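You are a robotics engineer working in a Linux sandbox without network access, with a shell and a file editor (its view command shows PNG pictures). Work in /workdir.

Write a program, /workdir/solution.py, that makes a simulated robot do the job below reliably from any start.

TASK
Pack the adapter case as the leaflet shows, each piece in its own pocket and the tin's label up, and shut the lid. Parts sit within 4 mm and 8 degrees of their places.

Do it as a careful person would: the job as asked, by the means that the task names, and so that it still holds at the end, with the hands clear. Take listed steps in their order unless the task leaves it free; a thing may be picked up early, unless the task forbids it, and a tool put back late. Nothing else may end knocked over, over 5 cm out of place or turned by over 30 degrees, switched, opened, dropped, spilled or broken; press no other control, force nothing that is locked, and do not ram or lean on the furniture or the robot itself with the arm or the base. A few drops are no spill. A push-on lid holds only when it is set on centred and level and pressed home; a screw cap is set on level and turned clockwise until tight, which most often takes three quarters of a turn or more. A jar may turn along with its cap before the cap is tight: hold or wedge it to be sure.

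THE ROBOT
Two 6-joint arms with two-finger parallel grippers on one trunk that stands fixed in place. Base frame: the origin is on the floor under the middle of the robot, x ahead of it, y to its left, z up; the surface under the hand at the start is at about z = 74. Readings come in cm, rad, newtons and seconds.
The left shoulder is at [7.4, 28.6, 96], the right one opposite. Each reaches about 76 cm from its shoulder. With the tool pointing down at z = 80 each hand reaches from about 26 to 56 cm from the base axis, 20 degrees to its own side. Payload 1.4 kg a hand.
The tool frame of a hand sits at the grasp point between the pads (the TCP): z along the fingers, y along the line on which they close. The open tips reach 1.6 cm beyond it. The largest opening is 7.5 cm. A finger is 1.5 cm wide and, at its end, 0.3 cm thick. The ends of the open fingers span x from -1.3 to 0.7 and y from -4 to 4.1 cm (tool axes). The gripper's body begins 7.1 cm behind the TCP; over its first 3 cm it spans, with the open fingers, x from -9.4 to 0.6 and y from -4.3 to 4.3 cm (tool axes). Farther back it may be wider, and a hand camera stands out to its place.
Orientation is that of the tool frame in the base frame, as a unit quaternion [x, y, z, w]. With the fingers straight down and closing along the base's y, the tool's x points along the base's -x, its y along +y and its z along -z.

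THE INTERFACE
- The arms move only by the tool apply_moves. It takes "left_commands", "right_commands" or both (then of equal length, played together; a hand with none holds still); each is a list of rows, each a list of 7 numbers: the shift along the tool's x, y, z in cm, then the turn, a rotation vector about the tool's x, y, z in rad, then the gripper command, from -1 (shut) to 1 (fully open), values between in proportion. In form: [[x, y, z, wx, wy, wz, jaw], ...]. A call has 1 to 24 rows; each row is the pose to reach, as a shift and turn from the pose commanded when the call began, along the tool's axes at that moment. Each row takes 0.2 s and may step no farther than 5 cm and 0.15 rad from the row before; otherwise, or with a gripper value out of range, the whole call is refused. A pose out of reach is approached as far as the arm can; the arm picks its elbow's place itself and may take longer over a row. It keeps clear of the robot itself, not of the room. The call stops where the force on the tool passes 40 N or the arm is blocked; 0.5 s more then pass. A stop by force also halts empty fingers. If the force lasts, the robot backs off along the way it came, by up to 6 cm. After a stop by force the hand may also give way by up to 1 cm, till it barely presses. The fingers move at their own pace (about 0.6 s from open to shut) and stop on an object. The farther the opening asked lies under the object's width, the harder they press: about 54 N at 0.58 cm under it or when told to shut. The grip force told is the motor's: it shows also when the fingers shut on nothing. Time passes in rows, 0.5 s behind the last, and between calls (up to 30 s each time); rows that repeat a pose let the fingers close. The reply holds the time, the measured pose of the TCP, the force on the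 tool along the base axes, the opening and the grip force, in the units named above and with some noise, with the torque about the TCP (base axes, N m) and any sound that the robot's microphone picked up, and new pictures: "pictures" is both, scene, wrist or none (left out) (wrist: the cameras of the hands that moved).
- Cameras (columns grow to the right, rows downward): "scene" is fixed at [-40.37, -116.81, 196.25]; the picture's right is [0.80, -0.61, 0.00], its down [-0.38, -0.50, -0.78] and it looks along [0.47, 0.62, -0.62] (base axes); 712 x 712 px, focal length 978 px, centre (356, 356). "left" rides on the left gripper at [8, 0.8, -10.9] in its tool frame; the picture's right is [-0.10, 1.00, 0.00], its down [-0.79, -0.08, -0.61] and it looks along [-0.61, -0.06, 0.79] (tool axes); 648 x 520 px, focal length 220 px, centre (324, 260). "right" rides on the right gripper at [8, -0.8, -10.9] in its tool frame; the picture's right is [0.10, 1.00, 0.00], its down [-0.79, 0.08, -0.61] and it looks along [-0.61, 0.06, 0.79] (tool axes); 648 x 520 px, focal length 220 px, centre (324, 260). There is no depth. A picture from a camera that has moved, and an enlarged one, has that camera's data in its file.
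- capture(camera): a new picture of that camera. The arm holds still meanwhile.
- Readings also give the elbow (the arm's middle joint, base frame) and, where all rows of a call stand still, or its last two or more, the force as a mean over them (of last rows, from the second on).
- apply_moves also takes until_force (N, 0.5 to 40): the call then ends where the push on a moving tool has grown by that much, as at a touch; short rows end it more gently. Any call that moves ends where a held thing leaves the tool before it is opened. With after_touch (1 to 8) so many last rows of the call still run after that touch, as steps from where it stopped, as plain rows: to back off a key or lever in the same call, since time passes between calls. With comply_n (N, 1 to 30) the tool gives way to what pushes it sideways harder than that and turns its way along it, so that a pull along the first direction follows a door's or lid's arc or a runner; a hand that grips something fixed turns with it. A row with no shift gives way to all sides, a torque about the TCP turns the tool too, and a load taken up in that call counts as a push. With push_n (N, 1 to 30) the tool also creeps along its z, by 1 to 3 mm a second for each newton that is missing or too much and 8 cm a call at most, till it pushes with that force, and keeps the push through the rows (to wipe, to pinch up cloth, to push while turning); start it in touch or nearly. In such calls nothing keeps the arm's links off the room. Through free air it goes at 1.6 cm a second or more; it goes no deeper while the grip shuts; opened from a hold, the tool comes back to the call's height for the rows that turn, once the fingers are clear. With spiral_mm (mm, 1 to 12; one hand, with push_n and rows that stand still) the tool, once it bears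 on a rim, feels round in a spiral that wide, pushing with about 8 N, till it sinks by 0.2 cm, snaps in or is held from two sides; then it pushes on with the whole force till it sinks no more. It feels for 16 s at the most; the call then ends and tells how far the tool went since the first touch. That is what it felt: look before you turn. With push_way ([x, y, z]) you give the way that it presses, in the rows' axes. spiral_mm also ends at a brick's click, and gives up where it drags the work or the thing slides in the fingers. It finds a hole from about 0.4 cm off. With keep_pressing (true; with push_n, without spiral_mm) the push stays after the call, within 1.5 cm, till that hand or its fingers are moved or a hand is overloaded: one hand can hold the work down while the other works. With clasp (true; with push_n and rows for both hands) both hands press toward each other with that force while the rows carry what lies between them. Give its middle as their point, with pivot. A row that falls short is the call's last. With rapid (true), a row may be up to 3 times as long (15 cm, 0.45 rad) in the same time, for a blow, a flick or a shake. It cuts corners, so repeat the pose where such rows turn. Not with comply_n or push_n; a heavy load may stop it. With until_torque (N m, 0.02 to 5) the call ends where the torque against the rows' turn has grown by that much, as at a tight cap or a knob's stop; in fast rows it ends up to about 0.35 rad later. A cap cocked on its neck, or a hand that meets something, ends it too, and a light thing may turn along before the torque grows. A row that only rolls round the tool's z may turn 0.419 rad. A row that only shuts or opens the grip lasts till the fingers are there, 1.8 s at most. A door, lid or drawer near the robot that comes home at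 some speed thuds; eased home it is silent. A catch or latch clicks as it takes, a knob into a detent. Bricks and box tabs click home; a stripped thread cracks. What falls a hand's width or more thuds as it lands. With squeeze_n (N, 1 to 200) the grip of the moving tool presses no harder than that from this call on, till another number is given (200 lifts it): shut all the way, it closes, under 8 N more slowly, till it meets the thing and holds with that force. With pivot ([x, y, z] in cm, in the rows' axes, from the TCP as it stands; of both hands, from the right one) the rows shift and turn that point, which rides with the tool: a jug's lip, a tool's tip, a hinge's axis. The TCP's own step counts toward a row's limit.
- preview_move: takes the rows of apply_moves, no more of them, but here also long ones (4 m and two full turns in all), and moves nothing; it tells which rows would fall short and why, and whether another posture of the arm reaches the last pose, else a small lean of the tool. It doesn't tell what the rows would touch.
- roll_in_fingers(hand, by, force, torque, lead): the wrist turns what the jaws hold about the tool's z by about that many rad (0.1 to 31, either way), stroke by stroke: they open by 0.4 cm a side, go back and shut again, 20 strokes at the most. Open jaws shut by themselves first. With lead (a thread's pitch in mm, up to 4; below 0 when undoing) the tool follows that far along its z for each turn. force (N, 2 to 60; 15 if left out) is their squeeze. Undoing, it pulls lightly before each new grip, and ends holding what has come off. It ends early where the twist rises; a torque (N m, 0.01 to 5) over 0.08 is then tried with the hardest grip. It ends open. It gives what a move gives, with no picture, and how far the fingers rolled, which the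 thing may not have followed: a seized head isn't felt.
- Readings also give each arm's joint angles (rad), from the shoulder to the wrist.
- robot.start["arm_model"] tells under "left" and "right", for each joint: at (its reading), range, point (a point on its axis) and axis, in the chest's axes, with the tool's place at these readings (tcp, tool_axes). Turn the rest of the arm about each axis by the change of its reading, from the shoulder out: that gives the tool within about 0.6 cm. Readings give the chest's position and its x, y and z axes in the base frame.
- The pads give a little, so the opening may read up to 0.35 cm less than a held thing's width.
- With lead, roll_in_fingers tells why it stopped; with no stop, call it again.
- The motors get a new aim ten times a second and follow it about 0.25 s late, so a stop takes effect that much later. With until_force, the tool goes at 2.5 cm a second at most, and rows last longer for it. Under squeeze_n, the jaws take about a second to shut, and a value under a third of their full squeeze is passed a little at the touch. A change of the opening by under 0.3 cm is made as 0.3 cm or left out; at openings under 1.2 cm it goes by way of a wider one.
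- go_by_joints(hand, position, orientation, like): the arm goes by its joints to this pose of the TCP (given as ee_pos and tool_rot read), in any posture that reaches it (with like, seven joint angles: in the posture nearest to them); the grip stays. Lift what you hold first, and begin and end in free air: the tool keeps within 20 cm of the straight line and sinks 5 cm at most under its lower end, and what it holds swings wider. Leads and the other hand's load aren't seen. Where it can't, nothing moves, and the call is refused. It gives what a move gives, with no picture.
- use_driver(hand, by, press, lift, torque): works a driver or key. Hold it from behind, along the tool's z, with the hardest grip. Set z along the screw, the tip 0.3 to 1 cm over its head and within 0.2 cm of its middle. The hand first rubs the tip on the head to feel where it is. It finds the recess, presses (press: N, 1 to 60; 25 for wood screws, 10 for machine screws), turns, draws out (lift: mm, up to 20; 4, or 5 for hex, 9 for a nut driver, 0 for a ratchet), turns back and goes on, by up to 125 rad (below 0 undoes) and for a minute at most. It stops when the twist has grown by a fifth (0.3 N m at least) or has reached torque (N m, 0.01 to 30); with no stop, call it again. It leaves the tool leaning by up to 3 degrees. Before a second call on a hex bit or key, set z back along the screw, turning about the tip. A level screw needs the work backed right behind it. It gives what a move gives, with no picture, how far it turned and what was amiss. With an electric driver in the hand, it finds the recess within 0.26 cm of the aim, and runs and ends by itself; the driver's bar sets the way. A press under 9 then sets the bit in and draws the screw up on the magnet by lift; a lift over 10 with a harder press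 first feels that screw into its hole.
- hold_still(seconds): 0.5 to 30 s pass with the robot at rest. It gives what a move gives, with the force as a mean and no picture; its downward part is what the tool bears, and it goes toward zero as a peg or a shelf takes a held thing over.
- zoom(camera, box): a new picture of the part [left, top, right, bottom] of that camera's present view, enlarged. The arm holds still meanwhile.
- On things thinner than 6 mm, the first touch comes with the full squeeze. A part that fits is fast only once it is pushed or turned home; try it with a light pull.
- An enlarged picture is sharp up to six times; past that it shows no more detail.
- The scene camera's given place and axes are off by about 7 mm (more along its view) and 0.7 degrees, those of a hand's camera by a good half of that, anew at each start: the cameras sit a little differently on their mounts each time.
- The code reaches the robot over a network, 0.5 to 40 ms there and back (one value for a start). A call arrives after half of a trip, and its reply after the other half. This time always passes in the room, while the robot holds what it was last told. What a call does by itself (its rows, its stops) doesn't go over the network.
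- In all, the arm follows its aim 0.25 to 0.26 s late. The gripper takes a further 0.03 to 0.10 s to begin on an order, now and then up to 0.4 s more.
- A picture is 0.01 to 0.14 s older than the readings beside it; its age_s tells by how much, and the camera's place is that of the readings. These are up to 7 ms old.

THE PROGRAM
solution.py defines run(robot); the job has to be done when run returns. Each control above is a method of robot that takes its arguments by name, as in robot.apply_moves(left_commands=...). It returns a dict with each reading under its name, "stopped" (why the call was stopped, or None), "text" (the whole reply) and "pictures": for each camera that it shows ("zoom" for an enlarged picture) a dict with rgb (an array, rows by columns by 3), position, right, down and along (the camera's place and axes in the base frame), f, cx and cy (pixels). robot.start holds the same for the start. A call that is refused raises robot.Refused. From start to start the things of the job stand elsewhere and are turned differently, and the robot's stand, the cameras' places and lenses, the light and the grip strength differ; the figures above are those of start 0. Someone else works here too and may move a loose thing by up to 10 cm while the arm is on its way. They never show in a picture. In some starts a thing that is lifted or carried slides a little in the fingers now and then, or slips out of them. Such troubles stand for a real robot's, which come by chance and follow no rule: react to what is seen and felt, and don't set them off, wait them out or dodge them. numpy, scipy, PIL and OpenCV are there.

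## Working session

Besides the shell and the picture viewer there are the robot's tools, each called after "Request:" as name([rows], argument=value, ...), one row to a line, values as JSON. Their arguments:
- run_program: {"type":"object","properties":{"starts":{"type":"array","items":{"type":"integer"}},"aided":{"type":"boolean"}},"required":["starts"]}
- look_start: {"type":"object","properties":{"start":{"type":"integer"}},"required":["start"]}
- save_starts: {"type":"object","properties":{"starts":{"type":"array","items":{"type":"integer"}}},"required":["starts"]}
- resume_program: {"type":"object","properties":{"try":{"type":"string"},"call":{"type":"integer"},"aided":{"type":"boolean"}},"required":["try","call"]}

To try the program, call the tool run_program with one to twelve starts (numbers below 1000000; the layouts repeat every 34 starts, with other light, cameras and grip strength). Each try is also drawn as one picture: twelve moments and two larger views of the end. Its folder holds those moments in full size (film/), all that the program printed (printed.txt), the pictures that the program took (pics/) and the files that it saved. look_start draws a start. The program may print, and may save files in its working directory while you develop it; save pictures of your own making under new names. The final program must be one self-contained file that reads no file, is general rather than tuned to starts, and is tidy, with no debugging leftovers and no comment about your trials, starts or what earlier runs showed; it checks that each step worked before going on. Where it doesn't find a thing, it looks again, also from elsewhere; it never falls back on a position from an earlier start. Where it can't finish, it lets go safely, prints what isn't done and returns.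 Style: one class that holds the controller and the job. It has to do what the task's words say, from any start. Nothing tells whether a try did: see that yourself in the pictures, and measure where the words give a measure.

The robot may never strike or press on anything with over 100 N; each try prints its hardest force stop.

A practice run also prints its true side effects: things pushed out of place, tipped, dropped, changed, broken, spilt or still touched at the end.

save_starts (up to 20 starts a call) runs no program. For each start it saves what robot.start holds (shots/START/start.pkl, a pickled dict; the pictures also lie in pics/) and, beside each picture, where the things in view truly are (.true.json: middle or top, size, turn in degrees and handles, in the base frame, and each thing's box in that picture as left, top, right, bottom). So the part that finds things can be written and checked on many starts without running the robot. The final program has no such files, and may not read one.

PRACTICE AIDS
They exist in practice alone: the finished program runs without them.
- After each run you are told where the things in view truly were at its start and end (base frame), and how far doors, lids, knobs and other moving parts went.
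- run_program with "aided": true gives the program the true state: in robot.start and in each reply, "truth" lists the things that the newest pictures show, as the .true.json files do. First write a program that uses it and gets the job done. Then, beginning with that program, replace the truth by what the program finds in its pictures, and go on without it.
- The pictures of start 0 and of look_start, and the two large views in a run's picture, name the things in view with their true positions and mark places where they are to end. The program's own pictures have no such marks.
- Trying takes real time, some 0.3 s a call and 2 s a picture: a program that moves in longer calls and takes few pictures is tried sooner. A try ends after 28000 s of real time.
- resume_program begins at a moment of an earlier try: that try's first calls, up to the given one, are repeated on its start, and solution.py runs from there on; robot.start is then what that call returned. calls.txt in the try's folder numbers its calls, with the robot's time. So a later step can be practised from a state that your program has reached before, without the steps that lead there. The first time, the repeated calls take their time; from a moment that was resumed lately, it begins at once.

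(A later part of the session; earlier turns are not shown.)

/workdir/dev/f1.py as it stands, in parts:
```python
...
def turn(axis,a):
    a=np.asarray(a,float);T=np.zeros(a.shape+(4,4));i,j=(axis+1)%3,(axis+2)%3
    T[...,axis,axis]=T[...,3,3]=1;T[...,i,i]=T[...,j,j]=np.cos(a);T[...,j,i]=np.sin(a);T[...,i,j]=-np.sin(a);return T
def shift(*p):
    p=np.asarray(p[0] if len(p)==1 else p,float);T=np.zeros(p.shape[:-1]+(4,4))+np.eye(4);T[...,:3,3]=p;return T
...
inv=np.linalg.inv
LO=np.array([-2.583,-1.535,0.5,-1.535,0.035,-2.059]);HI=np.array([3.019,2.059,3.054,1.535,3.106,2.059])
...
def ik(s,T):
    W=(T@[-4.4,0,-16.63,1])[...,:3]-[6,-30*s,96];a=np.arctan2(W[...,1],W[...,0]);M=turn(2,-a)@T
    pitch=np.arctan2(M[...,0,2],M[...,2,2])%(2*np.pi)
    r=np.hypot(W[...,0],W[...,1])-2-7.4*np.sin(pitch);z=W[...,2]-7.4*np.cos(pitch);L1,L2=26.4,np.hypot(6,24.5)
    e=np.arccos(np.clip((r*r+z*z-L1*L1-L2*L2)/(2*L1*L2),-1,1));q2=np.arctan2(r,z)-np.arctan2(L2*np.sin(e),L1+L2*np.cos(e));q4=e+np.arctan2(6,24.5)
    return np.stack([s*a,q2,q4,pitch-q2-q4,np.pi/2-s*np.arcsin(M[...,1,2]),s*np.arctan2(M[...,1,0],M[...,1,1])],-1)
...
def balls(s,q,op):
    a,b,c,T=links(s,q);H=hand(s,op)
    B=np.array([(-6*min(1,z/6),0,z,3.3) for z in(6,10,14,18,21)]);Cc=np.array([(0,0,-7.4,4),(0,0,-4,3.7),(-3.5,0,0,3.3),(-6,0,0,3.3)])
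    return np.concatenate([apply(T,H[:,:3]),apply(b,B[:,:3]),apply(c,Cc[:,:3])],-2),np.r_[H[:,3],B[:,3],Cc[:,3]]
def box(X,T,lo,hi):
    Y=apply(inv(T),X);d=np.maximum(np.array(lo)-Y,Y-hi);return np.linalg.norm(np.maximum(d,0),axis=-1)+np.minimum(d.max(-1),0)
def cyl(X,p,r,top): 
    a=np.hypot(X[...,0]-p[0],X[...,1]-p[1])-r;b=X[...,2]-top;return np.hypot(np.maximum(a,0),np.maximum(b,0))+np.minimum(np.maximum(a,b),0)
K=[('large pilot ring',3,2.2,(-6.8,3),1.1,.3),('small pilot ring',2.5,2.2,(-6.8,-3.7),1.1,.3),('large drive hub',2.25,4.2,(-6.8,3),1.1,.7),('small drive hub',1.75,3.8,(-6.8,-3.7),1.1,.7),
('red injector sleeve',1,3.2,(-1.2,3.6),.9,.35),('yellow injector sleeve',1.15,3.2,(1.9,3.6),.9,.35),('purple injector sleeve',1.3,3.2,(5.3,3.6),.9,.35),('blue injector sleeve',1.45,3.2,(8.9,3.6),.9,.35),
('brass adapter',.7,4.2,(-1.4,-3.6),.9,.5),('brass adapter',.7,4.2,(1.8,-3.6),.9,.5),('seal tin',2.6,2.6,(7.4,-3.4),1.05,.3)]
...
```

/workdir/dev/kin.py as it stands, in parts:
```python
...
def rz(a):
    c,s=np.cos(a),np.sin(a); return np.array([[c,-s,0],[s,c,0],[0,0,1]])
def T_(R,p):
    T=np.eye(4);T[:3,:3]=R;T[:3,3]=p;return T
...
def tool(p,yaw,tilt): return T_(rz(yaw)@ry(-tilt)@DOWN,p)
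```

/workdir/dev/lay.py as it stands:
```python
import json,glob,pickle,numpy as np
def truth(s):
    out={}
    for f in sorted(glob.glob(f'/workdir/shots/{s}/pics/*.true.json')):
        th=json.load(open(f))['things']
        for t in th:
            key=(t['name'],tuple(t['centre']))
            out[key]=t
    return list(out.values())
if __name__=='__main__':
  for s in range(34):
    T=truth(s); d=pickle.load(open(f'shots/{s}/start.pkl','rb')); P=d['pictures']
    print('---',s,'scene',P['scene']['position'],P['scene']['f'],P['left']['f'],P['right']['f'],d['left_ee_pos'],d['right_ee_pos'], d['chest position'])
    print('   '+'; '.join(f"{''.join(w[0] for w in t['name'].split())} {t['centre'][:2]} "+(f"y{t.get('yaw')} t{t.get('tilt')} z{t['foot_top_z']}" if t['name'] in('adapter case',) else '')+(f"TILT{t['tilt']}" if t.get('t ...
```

```bash
cd /workdir; cat dev/kin.py > solution.py; cat >> solution.py <<'E'
def run(robot):
    case=[t for t in robot.start['truth'] if t['name']=='adapter case'][0]
    C=T_(rz(np.radians(case['yaw'])),case['centre'][:2]+[74])
    h='left';S={}
    def go(h,T):
        S['T']=T
        return robot.go_by_joints(hand=h,position=list(T[:3,3]),orientation=list(Rot.from_matrix(T[:3,:3]).as_quat()))
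    def line(B,step=1.,**k):
        D=np.linalg.inv(S['T'])@B; w=Rot.from_matrix(D[:3,:3]).as_rotvec();S['T']=B
        n=int(max(np.linalg.norm(D[:3,3])/step,np.linalg.norm(w)/.14))+1
        return robot.apply_moves(**{h+'_commands':[list(D[:3,3]*k/n)+list(w*k/n)+[-1] for k in range(1,n+1)]},**k)
    def at(y,z): return tool((C@[0,y,z-74+1.6,1])[:3],np.radians(case['yaw']+90),.2)
    def tell(tag,r):
        c=robot.capture(camera='scene');t={x['name']:x for x in c['truth']}
        print(tag,r[h+'_ee_pos'],r[h+'_force'],r['stopped'],t.get('adapter case lid',{}).get('now'),t['adapter case']['centre'],[k for k in r if 'sound' in k or 'hear' in k],[l for l in r['text'].split('\n') if not l.startswith(('left','right','chest','time','truth'))])
    go('right',tool([26,-45,99],-.6,0))
    go(h,at(10,97));line(at(17,97),3);line(at(17,87),3)
    for y,z in((13,87),(11,87),(9,87),(7,87),(5,87),(3,86.5),(1,85.5),(-1,84),(-2,83),(-3,82),(-3,81),(-3,80.5),(-3,80),(-3,79.5),(-3,79),(-3,78.5)):
        r=line(at(y,z),.6);tell((y,z),r)
        if y in(9,5,1): r=line(at(y+2,z+.5));r=robot.hold_still(seconds=2);tell('back',r)
    r=line(at(-3,88),2);tell('up',r)
    robot.zoom(camera='scene',box=[230,280,420,450])
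E
```

```text
(no output)
```

Request:
run_program(starts=[3], aided=true)

```text
start 3: the program crashed; ended at 2 s after 2 calls; force stops 0; side effects: none; picture: runs/008_start3/film.png
truly, at the start (base frame, cm): adapter case middle [38.9, 10.5, 75.3], turned -101.0 degrees; large pilot ring middle [43.7, 45.3, 75.1], turned 156.0 degrees; large drive hub middle [41.8, 32.3, 76.1], turned 60.0 degrees; small pilot ring middle [59.2, 29.7, 75.1], turned -110.0 degrees; small drive hub middle [28.1, 26.6, 75.9], turned -83.0 degrees; red injector sleeve middle [22.2, 8.4, 75.6], turned 88.0 degrees; yellow injector sleeve middle [40.7, -9.2, 75.6], turned -65.0 degrees; purple injector sleeve middle [49.1, -22.8, 75.6], turned -177.0 degrees; blue injector sleeve middle [25.1, -15.8, 75.6], turned -30.0 degrees; brass adapter middle [41.1, -27.9, 76.1], turned -154.0 degrees; brass adapter middle [39.7, -18.1, 76.1], turned -85.0 degrees; seal tin middle [26.0, -7.3, 75.3], turned 63.0 degrees; adapter case lid middle [50.9, 8.2, 83.3], turned to 105.0 degrees (shut 0.0, open 105.0); leaflet middle [72.3, -11.9, 87.3], turned -77.0 degrees
truly, at the end (base frame, cm): adapter case middle [38.9, 10.5, 75.3], turned -101.0 degrees; large pilot ring middle [43.7, 45.3, 75.1], turned 156.0 degrees; large drive hub middle [41.8, 32.3, 76.1], turned 60.0 degrees; small pilot ring middle [59.2, 29.7, 75.1], turned -110.0 degrees; small drive hub middle [28.1, 26.6, 75.9], turned -83.0 degrees; red injector sleeve middle [22.2, 8.4, 75.6], turned 88.0 degrees; yellow injector sleeve middle [40.7, -9.2, 75.6], turned -65.0 degrees; purple injector sleeve middle [49.1, -22.8, 75.6], turned -177.0 degrees; blue injector sleeve middle [25.1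, -15.8, 75.6], turned -30.0 degrees; brass adapter middle [41.1, -27.9, 76.1], turned -154.0 degrees; brass adapter middle [39.7, -18.1, 76.1], turned -85.0 degrees; seal tin middle [26.0, -7.3, 75.3], turned 63.0 degrees; adapter case lid middle [50.9, 8.2, 83.3], turned to 105.0 degrees (shut 0.0, open 105.0); o-ring carton middle [36.5, -54.5, 74.8], turned -96.0 degrees; nozzle carton middle [45.5, -54.5, 74.9], turned -82.0 degrees; brown mailer left inner wall middle [33.0, -66.9, 74.1], turned to -0.0 degrees (shut 90.0, open 0.0)
truly, parts that move: adapter case lid turns from 0 (shut) to 105 (open) degrees: 105 at the start, 105 to 105 on the way, 105 at the end; brown mailer left inner wall turns from 90 (shut) to 0 (open) degrees: -0 at the start, -0 to -0 on the way, -0 at the end
Traceback (most recent call last):
  File "solution.py", line 50, in run
    go(h,at(10,97));line(at(17,97),3);line(at(17,87),3)
    ~~^^^^^^^^^^^^^
  File "solution.py", line 40, in go
    return robot.go_by_joints(hand=h,position=list(T[:3,3]),orientation=list(Rot.from_matrix(T[:3,:3]).as_quat()))
           ~~~~~~~~~~~~~~~~~~^^^^^^^^^^^^^^^^^^^^^^^^^^^^^^^^^^^^^^^^^^^^^^^^^^^^^^^^^^^^^^^^^^^^^^^^^^^^^^^^^^^^^
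Refused: it found no way there; nothing moved
```

```bash
cd /workdir; cat runs/008_start3/printed.txt
```

```text
Traceback (most recent call last):
  File "solution.py", line 50, in run
    go(h,at(10,97));line(at(17,97),3);line(at(17,87),3)
    ~~^^^^^^^^^^^^^
  File "solution.py", line 40, in go
    return robot.go_by_joints(hand=h,position=list(T[:3,3]),orientation=list(Rot.from_matrix(T[:3,:3]).as_quat()))
           ~~~~~~~~~~~~~~~~~~^^^^^^^^^^^^^^^^^^^^^^^^^^^^^^^^^^^^^^^^^^^^^^^^^^^^^^^^^^^^^^^^^^^^^^^^^^^^^^^^^^^^^
Refused: it found no way there; nothing moved
```

```bash
cd /workdir; sed -i "s/np.radians(case\['yaw'\]+90),.2)/np.radians(case['yaw']+80),.55)/; s/go(h,at(10,97));line(at(17,97),3)/go(h,at(8,95));line(at(17,95),3)/" solution.py
```

```text
(no output)
```

Request:
run_program(starts=[3], aided=true)

```text
start 3: the program ran to its end; ended at 38 s after 48 calls; force stops 0; side effects: none; picture: runs/009_start3/film.png
truly, at the start (base frame, cm): adapter case middle [38.9, 10.5, 75.3], turned -101.0 degrees; large pilot ring middle [43.7, 45.3, 75.1], turned 156.0 degrees; large drive hub middle [41.8, 32.3, 76.1], turned 60.0 degrees; small pilot ring middle [59.2, 29.7, 75.1], turned -110.0 degrees; small drive hub middle [28.1, 26.6, 75.9], turned -83.0 degrees; red injector sleeve middle [22.2, 8.4, 75.6], turned 88.0 degrees; yellow injector sleeve middle [40.7, -9.2, 75.6], turned -65.0 degrees; purple injector sleeve middle [49.1, -22.8, 75.6], turned -177.0 degrees; blue injector sleeve middle [25.1, -15.8, 75.6], turned -30.0 degrees; brass adapter middle [41.1, -27.9, 76.1], turned -154.0 degrees; brass adapter middle [39.7, -18.1, 76.1], turned -85.0 degrees; seal tin middle [26.0, -7.3, 75.3], turned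 63.0 degrees; adapter case lid middle [50.9, 8.2, 83.3], turned to 105.0 degrees (shut 0.0, open 105.0); leaflet middle [72.3, -11.9, 87.3], turned -77.0 degrees
truly, at the end (base frame, cm): adapter case middle [43.7, 4.4, 75.3], turned -101.0 degrees; large pilot ring middle [43.7, 45.3, 75.1], turned 156.0 degrees; large drive hub middle [41.8, 32.3, 76.1], turned 60.0 degrees; small pilot ring middle [59.2, 29.7, 75.1], turned -110.0 degrees; small drive hub middle [28.1, 26.6, 75.9], turned -83.0 degrees; red injector sleeve middle [22.2, 8.4, 75.6], turned 88.0 degrees; yellow injector sleeve middle [40.7, -9.2, 75.6], turned -65.0 degrees; purple injector sleeve middle [49.1, -22.8, 75.6], turned -177.0 degrees; blue injector sleeve middle [25.1, -15.8, 75.6], turned -30.0 degrees; brass adapter middle [41.1, -27.9, 76.1], turned -154.0 degrees; brass adapter middle [39.7, -18.1, 76.1], turned -85.0 degrees; seal tin middle [26.0, -7.3, 75.3], turned 63.0 degrees; adapter case lid middle [43.6, 4.4, 79.3], turned to -0.0 degrees (shut 0.0, open 105.0); o-ring carton middle [36.5, -54.5, 74.8], turned -96.0 degrees; nozzle carton middle [45.5, -54.5, 74.9], turned -82.0 degrees; brown mailer left inner wall middle [33.0, -66.9, 74.1], turned to -0.0 degrees (shut 90.0, open 0.0)
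truly, parts that move: adapter case lid turns from 0 (shut) to 105 (open) degrees: 105 at the start, -0 to 105 on the way, -0 at the end; brown mailer left inner wall turns from 90 (shut) to 0 (open) degrees: -0 at the start, -0 to -0 on the way, -0 at the end
(13, 87) [53.11, 7.26, 90.09] [4.1, -1.3, 3.0] None 94.9 [38.9, 10.5, 75.3] [] []
(11, 87) [51.18, 7.72, 90.16] [3.4, -2.0, 1.3] None 85.5 [38.9, 10.5, 75.3] [] []
(9, 87) [49.19, 8.13, 90.19] [2.5, -0.8, 3.8] None 77.9 [38.9, 10.5, 75.3] [] []
back [49.48, 8.35, 89.14] [-1.5, 1.4, -0.1] None 75.9 [38.9, 10.5, 75.3] [] []
(7, 87) [45.86, 9.24, 88.47] [1.9, -0.8, -0.6] None 62.5 [38.9, 10.5, 75.3] [] []
(5, 87) [43.79, 9.62, 88.52] [0.0, -0.5, -0.1] None 50.6 [38.9, 10.5, 75.3] [] []
back [45.79, 9.14, 89.18] [-0.5, 0.6, 0.1] None -0.0 [38.9, 10.5, 75.3] [] []
(3, 86.5) [41.91, 9.89, 87.88] [2.2, -0.9, -0.7] None -0.0 [38.9, 10.5, 75.3] [] []
(1, 85.5) [39.96, 10.34, 86.89] [3.1, -2.2, 0.1] None -0.0 [38.9, 10.5, 75.3] [] []
back [41.82, 9.92, 87.75] [-1.7, 0.1, -0.8] None -0.0 [38.9, 10.5, 75.3] [] []
(-1, 84) [37.97, 10.69, 85.47] [1.6, -0.9, -0.2] None -0.0 [38.9, 10.5, 75.3] [] []
(-2, 83) [36.96, 10.91, 84.5] [0.9, -0.6, -0.5] None -0.0 [40.6, 8.3, 75.3] [] []
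(-3, 82) [35.92, 11.1, 83.53] [1.9, -0.3, 0.0] None -0.0 [43.6, 4.4, 75.3] [] []
(-3, 81) [36.07, 10.98, 82.82] [0.2, 0.3, 0.6] None -0.0 [43.6, 4.4, 75.3] [] []
(-3, 80.5) [35.92, 11.03, 82.22] [0.6, -0.2, -0.4] None -0.0 [43.6, 4.4, 75.3] [] []
(-3, 80) [35.94, 10.96, 81.81] [-0.5, -1.0, 0.5] None -0.0 [43.6, 4.4, 75.3] [] []
(-3, 79.5) [35.94, 11.04, 81.24] [-0.6, 0.0, 0.4] None -0.0 [43.6, 4.4, 75.3] [] []
(-3, 79) [35.92, 11.04, 80.83] [-0.8, -0.2, 2.5] None -0.0 [43.6, 4.4, 75.3] [] []
(-3, 78.5) [35.92, 11.01, 80.38] [-0.4, 0.9, 1.2] None -0.0 [43.7, 4.4, 75.3] [] []
up [35.88, 11.11, 89.41] [-0.1, -0.3, -0.4] None -0.0 [43.7, 4.4, 75.3] [] []
```

```bash
cd /workdir/dev; cat > f2.py <<'E'
import f1
from f1 import *
LID=[105]
def clear(s,q,op,C,cyls,L):
    X,r=balls(s,q,op);need=np.where(r<.4,.1,.5);lid=C@shift(0,7.55,2.6)@turn(0,np.radians(-LID[0]))
    d=np.minimum(X[...,2]-74,box(X,C,[-11.5,-7.5,0],[11.5,7.5,2.4]))
    d=np.minimum(d,box(X,lid,[-11.5,-15.2,0],[11.5,0,3.7]))
    for x in(-6.5,6.5): d=np.minimum(d,box(X,lid,[x-1.3,-15.6,-1.3],[x+1.3,-15,1.2]))
    d=np.minimum(d,box(X,np.eye(4),[-9,-45.5,80],[15.2,45.5,86.7])-1)
    if L is not None: d=np.minimum(d,box(X,L@shift(0,-9.65,0)@turn(0,np.radians(-27)),[-21,0,0],[21,5,29.7])-1)
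    for p,rr,top,m in cyls: d=np.minimum(d,cyl(X,p,rr,top)-m)
    return (d-r-need).min(-1)
TI=np.array([-35,-25,-15,-8,0,8,15,22,30,37,43,48,52]);YA=np.arange(-180,180,7.5)
def feas(s,p,op,C,cyls,L,phi,rad=0,back=0):
    T=turn(2,np.radians(YA))[None]@turn(1,np.radians(180-TI))[:,None]@turn(0,np.radians(phi))@shift(back,0,-.8);ok=np.ones(T.shape[:2],bool);cl=np.full(T.shape[:2],9.)
    off=turn(2,np.radians(YA))[None,:,:3,1]*rad
    for u in (0,1.5):
        q=ik(s,shift(p+off+[0,0,u])@T);ok&=((q>LO+.03)&(q<HI-.05)).all(-1)
        if ok.any(): cl[ok]=np.minimum(cl[ok],clear(s,q[ok],op,C,cyls,L))
    return np.where(ok,cl,-9).max()
for st,i in((1,0),(9,1),(12,7),(16,5),(16,8),(16,9),(23,2),(27,2),(28,2),(28,7),(28,8),(29,8),(31,2),(32,6),(33,5)):
    T=truth(st);t={x['name']:x for x in T};C=shift(t['adapter case']['centre'][:2]+[74])@turn(2,np.radians(t['adapter case']['yaw']))
    L=shift(t['leaflet']['centre'][:2]+[74])@turn(2,np.radians(t['leaflet']['yaw'])) if 'leaflet' in t else None
    br=[x for x in T if x['name']=='brass adapter'];P=[np.array((br.pop() if k[0][:2]=='br' else t[k[0]])['centre'][:2]) for k in K]
    cy=[(p,max(k[1],1.1 if k[1]<1 else 0),74+k[2],.3) for p,k in zip(P,K)][i+1:];k=K[i];p=np.r_[P[i],74+k[2]-k[5]];op=min(7.5,2*k[1]+1.2)
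    F=lambda phi,C=C,op=op,rad=0:max(feas(s,p,op,C,cy,L,f*phi,rad*g) for s in(-1,1) for f in(-1,1) for g in ((1,-1) if rad else (1,)))
    out=[]
    LID[0]=105;out.append(('phi',np.array([F(a) for a in(0,10,20,30,40)])))
    if i<2: out.append(('wall',np.array([F(a,op=2,rad=k[1]-.3) for a in(0,10,20,30)])))
    out.append(('shift',np.array([F(a,C@shift(0,-4,0)) for a in(0,10)])))
    LID[0]=72;out.append(('lid',np.array([F(a) for a in(0,10,20)])))
    print(st,k[0][:12],(inv(C)@[*p,1])[:2],*[f'{a} {b}' for a,b in out])
E
time python3 f2.py
```

```text
1 large pilot  [-12.26  21.1 ] phi [ 0.44  0.3   0.03 -0.34 -0.69] wall [0.87 0.74 0.63 0.53] shift [0.87 0.48] lid [0.87 0.48 0.11]
9 small pilot  [-1.47 15.26] phi [-1.42 -0.91 -0.82 -0.77 -0.76] wall [-0.48  0.39  0.33  0.44] shift [0.9 0.5] lid [0.87 0.5  0.22]
12 blue injecto [-0.84 15.94] phi [-0.98 -0.09  0.76  0.89  0.87] shift [1.82 1.6 ] lid [1.91 1.6  1.34]
16 yellow injec [-2.96 14.43] phi [-1.76 -1.68 -1.83 -0.59  0.12] shift [1.21 1.37] lid [1.81 1.6  1.41]
16 brass adapte [ 16.32 -12.67] phi [2.83 2.58 2.36 2.23 2.08] shift [2.83 2.58] lid [2.83 2.58 2.36]
16 brass adapte [-16.03  11.18] phi [-1.15 -1.14 -0.7  -0.56 -0.34] shift [-1.7  -1.43] lid [-1.01 -0.92 -0.94]
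23 large drive  [-9.63 15.03] phi [-0.8  -0.14  1.33  1.13  0.78] shift [2.1  2.08] lid [2.47 2.13 1.83]
27 large drive  [-11.13  17.82] phi [-1.76 -1.26 -0.79  0.59  0.83] shift [1.81 2.01] lid [1.59 2.05 1.76]
28 large drive  [ -7.62 -27.09] phi [2.47 2.13 1.83 1.52 1.27] shift [2.47 2.13] lid [2.47 2.13 1.83]
28 blue injecto [-14.55  11.6 ] phi [0.06 0.43 0.52 0.95 0.69] shift [0.65 1.5 ] lid [0.78 1.16 1.26]
28 brass adapte [-2.22 16.38] phi [0.3  0.4  0.98 1.7  2.03] shift [2.66 2.53] lid [2.83 2.58 2.36]
29 brass adapte [ 3.63 17.29] phi [0.36 1.45 2.12 2.18 2.08] shift [2.66 2.58] lid [2.83 2.58 2.36]
31 large drive  [-11.37  16.86] phi [-0.39  1.02  1.34  1.2   0.83] shift [2.46 2.11] lid [2.57 2.13 1.8 ]
32 purple injec [-4.92 15.89] phi [-0.66 -0.08  0.27  0.97  0.94] shift [1.82 1.59] lid [1.86 1.63 1.37]
33 yellow injec [-10.72  13.61] phi [-1.91 -0.43  0.5  -0.06 -0.08] shift [1.15 0.92] lid [1.64 1.59 1.41]
real	0m11.978s
user	0m10.459s
sys	0m1.607s
```

```bash
cd /workdir; cat dev/kin.py > solution.py; cat >> solution.py <<'E'
def run(robot):
    case=[t for t in robot.start['truth'] if t['name']=='adapter case'][0]
    C=T_(rz(np.radians(case['yaw'])),case['centre'][:2]+[74])
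    h='left';S={}
    def go(h,T):
        S['T']=T
        return robot.go_by_joints(hand=h,position=list(T[:3,3]),orientation=list(Rot.from_matrix(T[:3,:3]).as_quat()))
    def line(B,step=1.,**k):
        D=np.linalg.inv(S['T'])@B; w=Rot.from_matrix(D[:3,:3]).as_rotvec();S['T']=B
        n=int(max(np.linalg.norm(D[:3,3])/step,np.linalg.norm(w)/.14))+1
        r=robot.apply_moves(**{h+'_commands':[list(D[:3,3]*k/n)+list(w*k/n)+[-1] for k in range(1,n+1)]},**k)
        x=[l for l in r['text'].split('\n') if not l.startswith(('left_','right_','chest','time','truth'))]
        if x: print('   ',x)
        return r
    def at(y,z,x=0): return tool((C@[x,y,z-74+1.6,1])[:3],np.radians(case['yaw']+90+S.get('y',0)),.1)
    def tell(tag,r):
        c=robot.capture(camera='scene');t={x['name']:x for x in c['truth']}
        print(tag,r[h+'_ee_pos'],r[h+'_force'],r['stopped'],t.get('adapter case lid',{}).get('now'),t['adapter case']['centre'],t['adapter case']['yaw'])
    go('right',tool([26,-45,99],-.6,0))
    if case['yaw']==-85:
        go(h,at(8,94));line(at(17,94),3);line(at(17,88),3)
        for y in(13,11,9,7.5,6.5,5.5,4.5,3.5,2.5,1.5):
            r=line(at(y,88),.6);tell(y,r)
            r=line(at(y+3,88));r=robot.hold_still(seconds=4);tell('back',r)
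        r=line(at(-3,88),2);tell('up',r)
    else:
        S['y']=90
        go(h,at(-3.4,94,7.4));line(at(-3.4,79,7.4),2);r=line(at(-3.4,75.6,7.4),.5);tell('in',r)
        for k in range(1,6):
            r=line(at(-3.4-2.4*k,75.6,7.4+.4*k),.5);tell(k,r)
        r=line(at(-15.4,94,9.4),2);tell('up',r)
E
```

```text
(no output)
```

Request:
run_program(starts=[31,2], aided=true)

```text
start 31: the program crashed; ended at 2 s after 2 calls; force stops 0; side effects: none; picture: runs/010_start31/film.png
truly, at the start (base frame, cm): adapter case middle [37.6, 2.6, 75.3], turned -85.0 degrees; large pilot ring middle [47.1, 31.0, 75.1], turned 171.0 degrees; large drive hub middle [53.4, 15.4, 76.1], turned 138.0 degrees; small pilot ring middle [49.5, 39.8, 75.1], turned -126.0 degrees; small drive hub middle [24.7, 45.3, 75.9], turned 92.0 degrees; red injector sleeve middle [47.5, -24.7, 75.6], turned 88.0 degrees; yellow injector sleeve middle [21.8, -2.2, 75.6], turned -61.0 degrees; purple injector sleeve middle [20.2, -19.3, 75.6], turned 88.0 degrees; blue injector sleeve middle [24.9, -13.8, 75.6], turned 153.0 degrees; brass adapter middle [32.3, -27.9, 76.1], turned 4.0 degrees; brass adapter middle [30.8, -17.5, 76.1], turned 42.0 degrees; seal tin middle [31.1, 23.2, 75.3], turned -167.0 degrees; adapter case lid middle [49.7, 3.7, 83.3], turned to 105.0 degrees (shut 0.0, open 105.0); leaflet middle [69.5, -23.0, 87.3], turned -94.0 degrees
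truly, at the end (base frame, cm): adapter case middle [37.6, 2.6, 75.3], turned -85.0 degrees; large pilot ring middle [47.1, 31.0, 75.1], turned 171.0 degrees; large drive hub middle [53.4, 15.4, 76.1], turned 138.0 degrees; small pilot ring middle [49.5, 39.8, 75.1], turned -126.0 degrees; small drive hub middle [24.7, 45.3, 75.9], turned 92.0 degrees; red injector sleeve middle [47.5, -24.7, 75.6], turned 88.0 degrees; yellow injector sleeve middle [21.8, -2.2, 75.6], turned -61.0 degrees; purple injector sleeve middle [20.2, -19.3, 75.6], turned 88.0 degrees; blue injector sleeve middle [24.9, -13.8, 75.6], turned 153.0 degrees; brass adapter middle [32.3, -27.9, 76.1], turned 4.0 degrees; brass adapter middle [30.8, -17.5, 76.1], turned 42.0 degrees; seal tin middle [31.1, 23.2, 75.3], turned -167.0 degrees; adapter case lid middle [49.7, 3.7, 83.3], turned to 105.0 degrees (shut 0.0, open 105.0); o-ring carton middle [31.5, -54.5, 74.8], turned -96.0 degrees; nozzle carton middle [40.5, -54.5, 74.9], turned -82.0 degrees; brown mailer left inner wall middle [28.0, -66.9, 74.1], turned to -0.0 degrees (shut 90.0, open 0.0)
truly, parts that move: adapter case lid turns from 0 (shut) to 105 (open) degrees: 105 at the start, 105 to 105 on the way, 105 at the end; brown mailer left outer wall turns from 90 (shut) to 0 (open) degrees: -0 at the start, -0 to -0 on the way, -0 at the end; brown mailer left back ear turns from 90 (shut) to 0 (open) degrees: 0 at the start, 0 to 0 on the way, 0 at the end; brown mailer left inner wall turns from 90 (shut) to 0 (open) degrees: -0 at the start, -0 to -0 on the way, -0 at the end
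Traceback (most recent call last):
  File "solution.py", line 54, in run
    go(h,at(8,94));line(at(17,94),3);line(at(17,88),3)
    ~~^^^^^^^^^^^^
  File "solution.py", line 40, in go
    return robot.go_by_joints(hand=h,position=list(T[:3,3]),orientation=list(Rot.from_matrix(T[:3,:3]).as_quat()))
           ~~~~~~~~~~~~~~~~~~^^^^^^^^^^^^^^^^^^^^^^^^^^^^^^^^^^^^^^^^^^^^^^^^^^^^^^^^^^^^^^^^^^^^^^^^^^^^^^^^^^^^^
Refused: it found no way there; nothing moved

start 2: the program ran to its end; ended at 17 s after 17 calls; force stops 0; side effects: none; picture: runs/010_start2/film.png
truly, at the start (base frame, cm): adapter case middle [34.0, 3.5, 75.3], turned -175.0 degrees; large pilot ring middle [46.0, 19.4, 75.1], turned 94.0 degrees; large drive hub middle [31.6, 35.9, 76.1], turned -14.0 degrees; small pilot ring middle [56.3, 6.9, 75.1], turned -45.0 degrees; small drive hub middle [27.0, 21.0, 75.9], turned -81.0 degrees; red injector sleeve middle [30.3, -26.5, 75.6], turned -51.0 degrees; yellow injector sleeve middle [57.9, -8.1, 75.6], turned 111.0 degrees; purple injector sleeve middle [51.5, -27.9, 75.6], turned 68.0 degrees; blue injector sleeve middle [32.9, -34.2, 75.6], turned -81.0 degrees; brass adapter middle [43.7, -24.3, 76.1], turned 174.0 degrees; brass adapter middle [40.6, -18.1, 76.1], turned -128.0 degrees; seal tin middle [37.8, 17.3, 75.3], turned -105.0 degrees; blue square plug middle [29.0, 62.3, 74.8], turned 180.0 degrees; yellow square plug middle [24.0, 62.3, 74.8], turned 180.0 degrees; red square plug middle [34.0, 62.3, 74.8], turned 180.0 degrees; green square plug middle [39.0, 62.3, 74.8], turned 180.0 degrees
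truly, at the end (base frame, cm): adapter case middle [32.1, 9.0, 75.3], turned 172.0 degrees; large pilot ring middle [46.0, 19.4, 75.1], turned 94.0 degrees; large drive hub middle [31.6, 35.9, 76.1], turned -14.0 degrees; small pilot ring middle [56.3, 6.9, 75.1], turned -45.0 degrees; small drive hub middle [27.0, 21.0, 75.9], turned -81.0 degrees; red injector sleeve middle [30.3, -26.5, 75.6], turned -51.0 degrees; yellow injector sleeve middle [57.9, -8.1, 75.6], turned 111.0 degrees; purple injector sleeve middle [51.5, -27.9, 75.6], turned 68.0 degrees; blue injector sleeve middle [32.9, -34.2, 75.6], turned -81.0 degrees; brass adapter middle [43.7, -24.3, 76.1], turned 174.0 degrees; brass adapter middle [40.6, -18.1, 76.1], turned -128.0 degrees; seal tin middle [37.9, 18.4, 75.3], turned -109.0 degrees; adapter case lid middle [30.4, -3.0, 83.3], turned to 105.0 degrees (shut 0.0, open 105.0); o-ring carton middle [36.5, -64.5, 74.8], turned -96.0 degrees; nozzle carton middle [45.5, -64.5, 74.9], turned -82.0 degrees; brown mailer left inner wall middle [33.0, -76.9, 74.1], turned to -0.0 degrees (shut 90.0, open 0.0)
truly, parts that move: adapter case lid turns from 0 (shut) to 105 (open) degrees: 105 at the start, 105 to 105 on the way, 105 at the end; brown mailer left inner wall turns from 90 (shut) to 0 (open) degrees: -0 at the start, -0 to -0 on the way, -0 at the end
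    ["left joints allow a turn about the tool's z of: [2.793, -1.047]"]
    ["left joints allow a turn about the tool's z of: [2.443, -1.047]"]
in [26.33, 6.17, 77.28] [-1.5, 2.1, 0.6] None 105.0 [34.0, 3.5, 75.3] -175.0
    ["left joints allow a turn about the tool's z of: [2.269, -1.222]"]
1 [25.59, 8.55, 77.07] [0.8, -0.1, -0.3] None 105.0 [34.0, 3.5, 75.3] -175.0
    ["left joints allow a turn about the tool's z of: [2.094, -1.222]"]
2 [25.94, 9.61, 77.29] [1.4, -2.8, -0.1] None 105.0 [34.1, 4.0, 75.3] -176.0
    ["left joints allow a turn about the tool's z of: [1.92, -1.222]"]
3 [25.79, 11.58, 77.46] [0.1, -4.0, -0.7] None 105.0 [33.7, 5.3, 75.3] -180.0
    ["left joints allow a turn about the tool's z of: [1.92, -1.396]"]
4 [25.35, 13.94, 77.46] [1.3, -3.2, 0.6] None 105.0 [32.9, 7.1, 75.3] 176.0
    ["left joints allow a turn about the tool's z of: [1.745, -1.396]"]
5 [25.02, 16.3, 77.45] [2.3, -4.2, 0.1] None 105.0 [32.2, 9.0, 75.3] 172.0
    ["left joints allow a turn about the tool's z of: [2.967, -1.396]"]
up [23.18, 18.16, 95.26] [0.5, 0.6, -0.3] None 105.0 [32.1, 9.0, 75.3] 172.0
```

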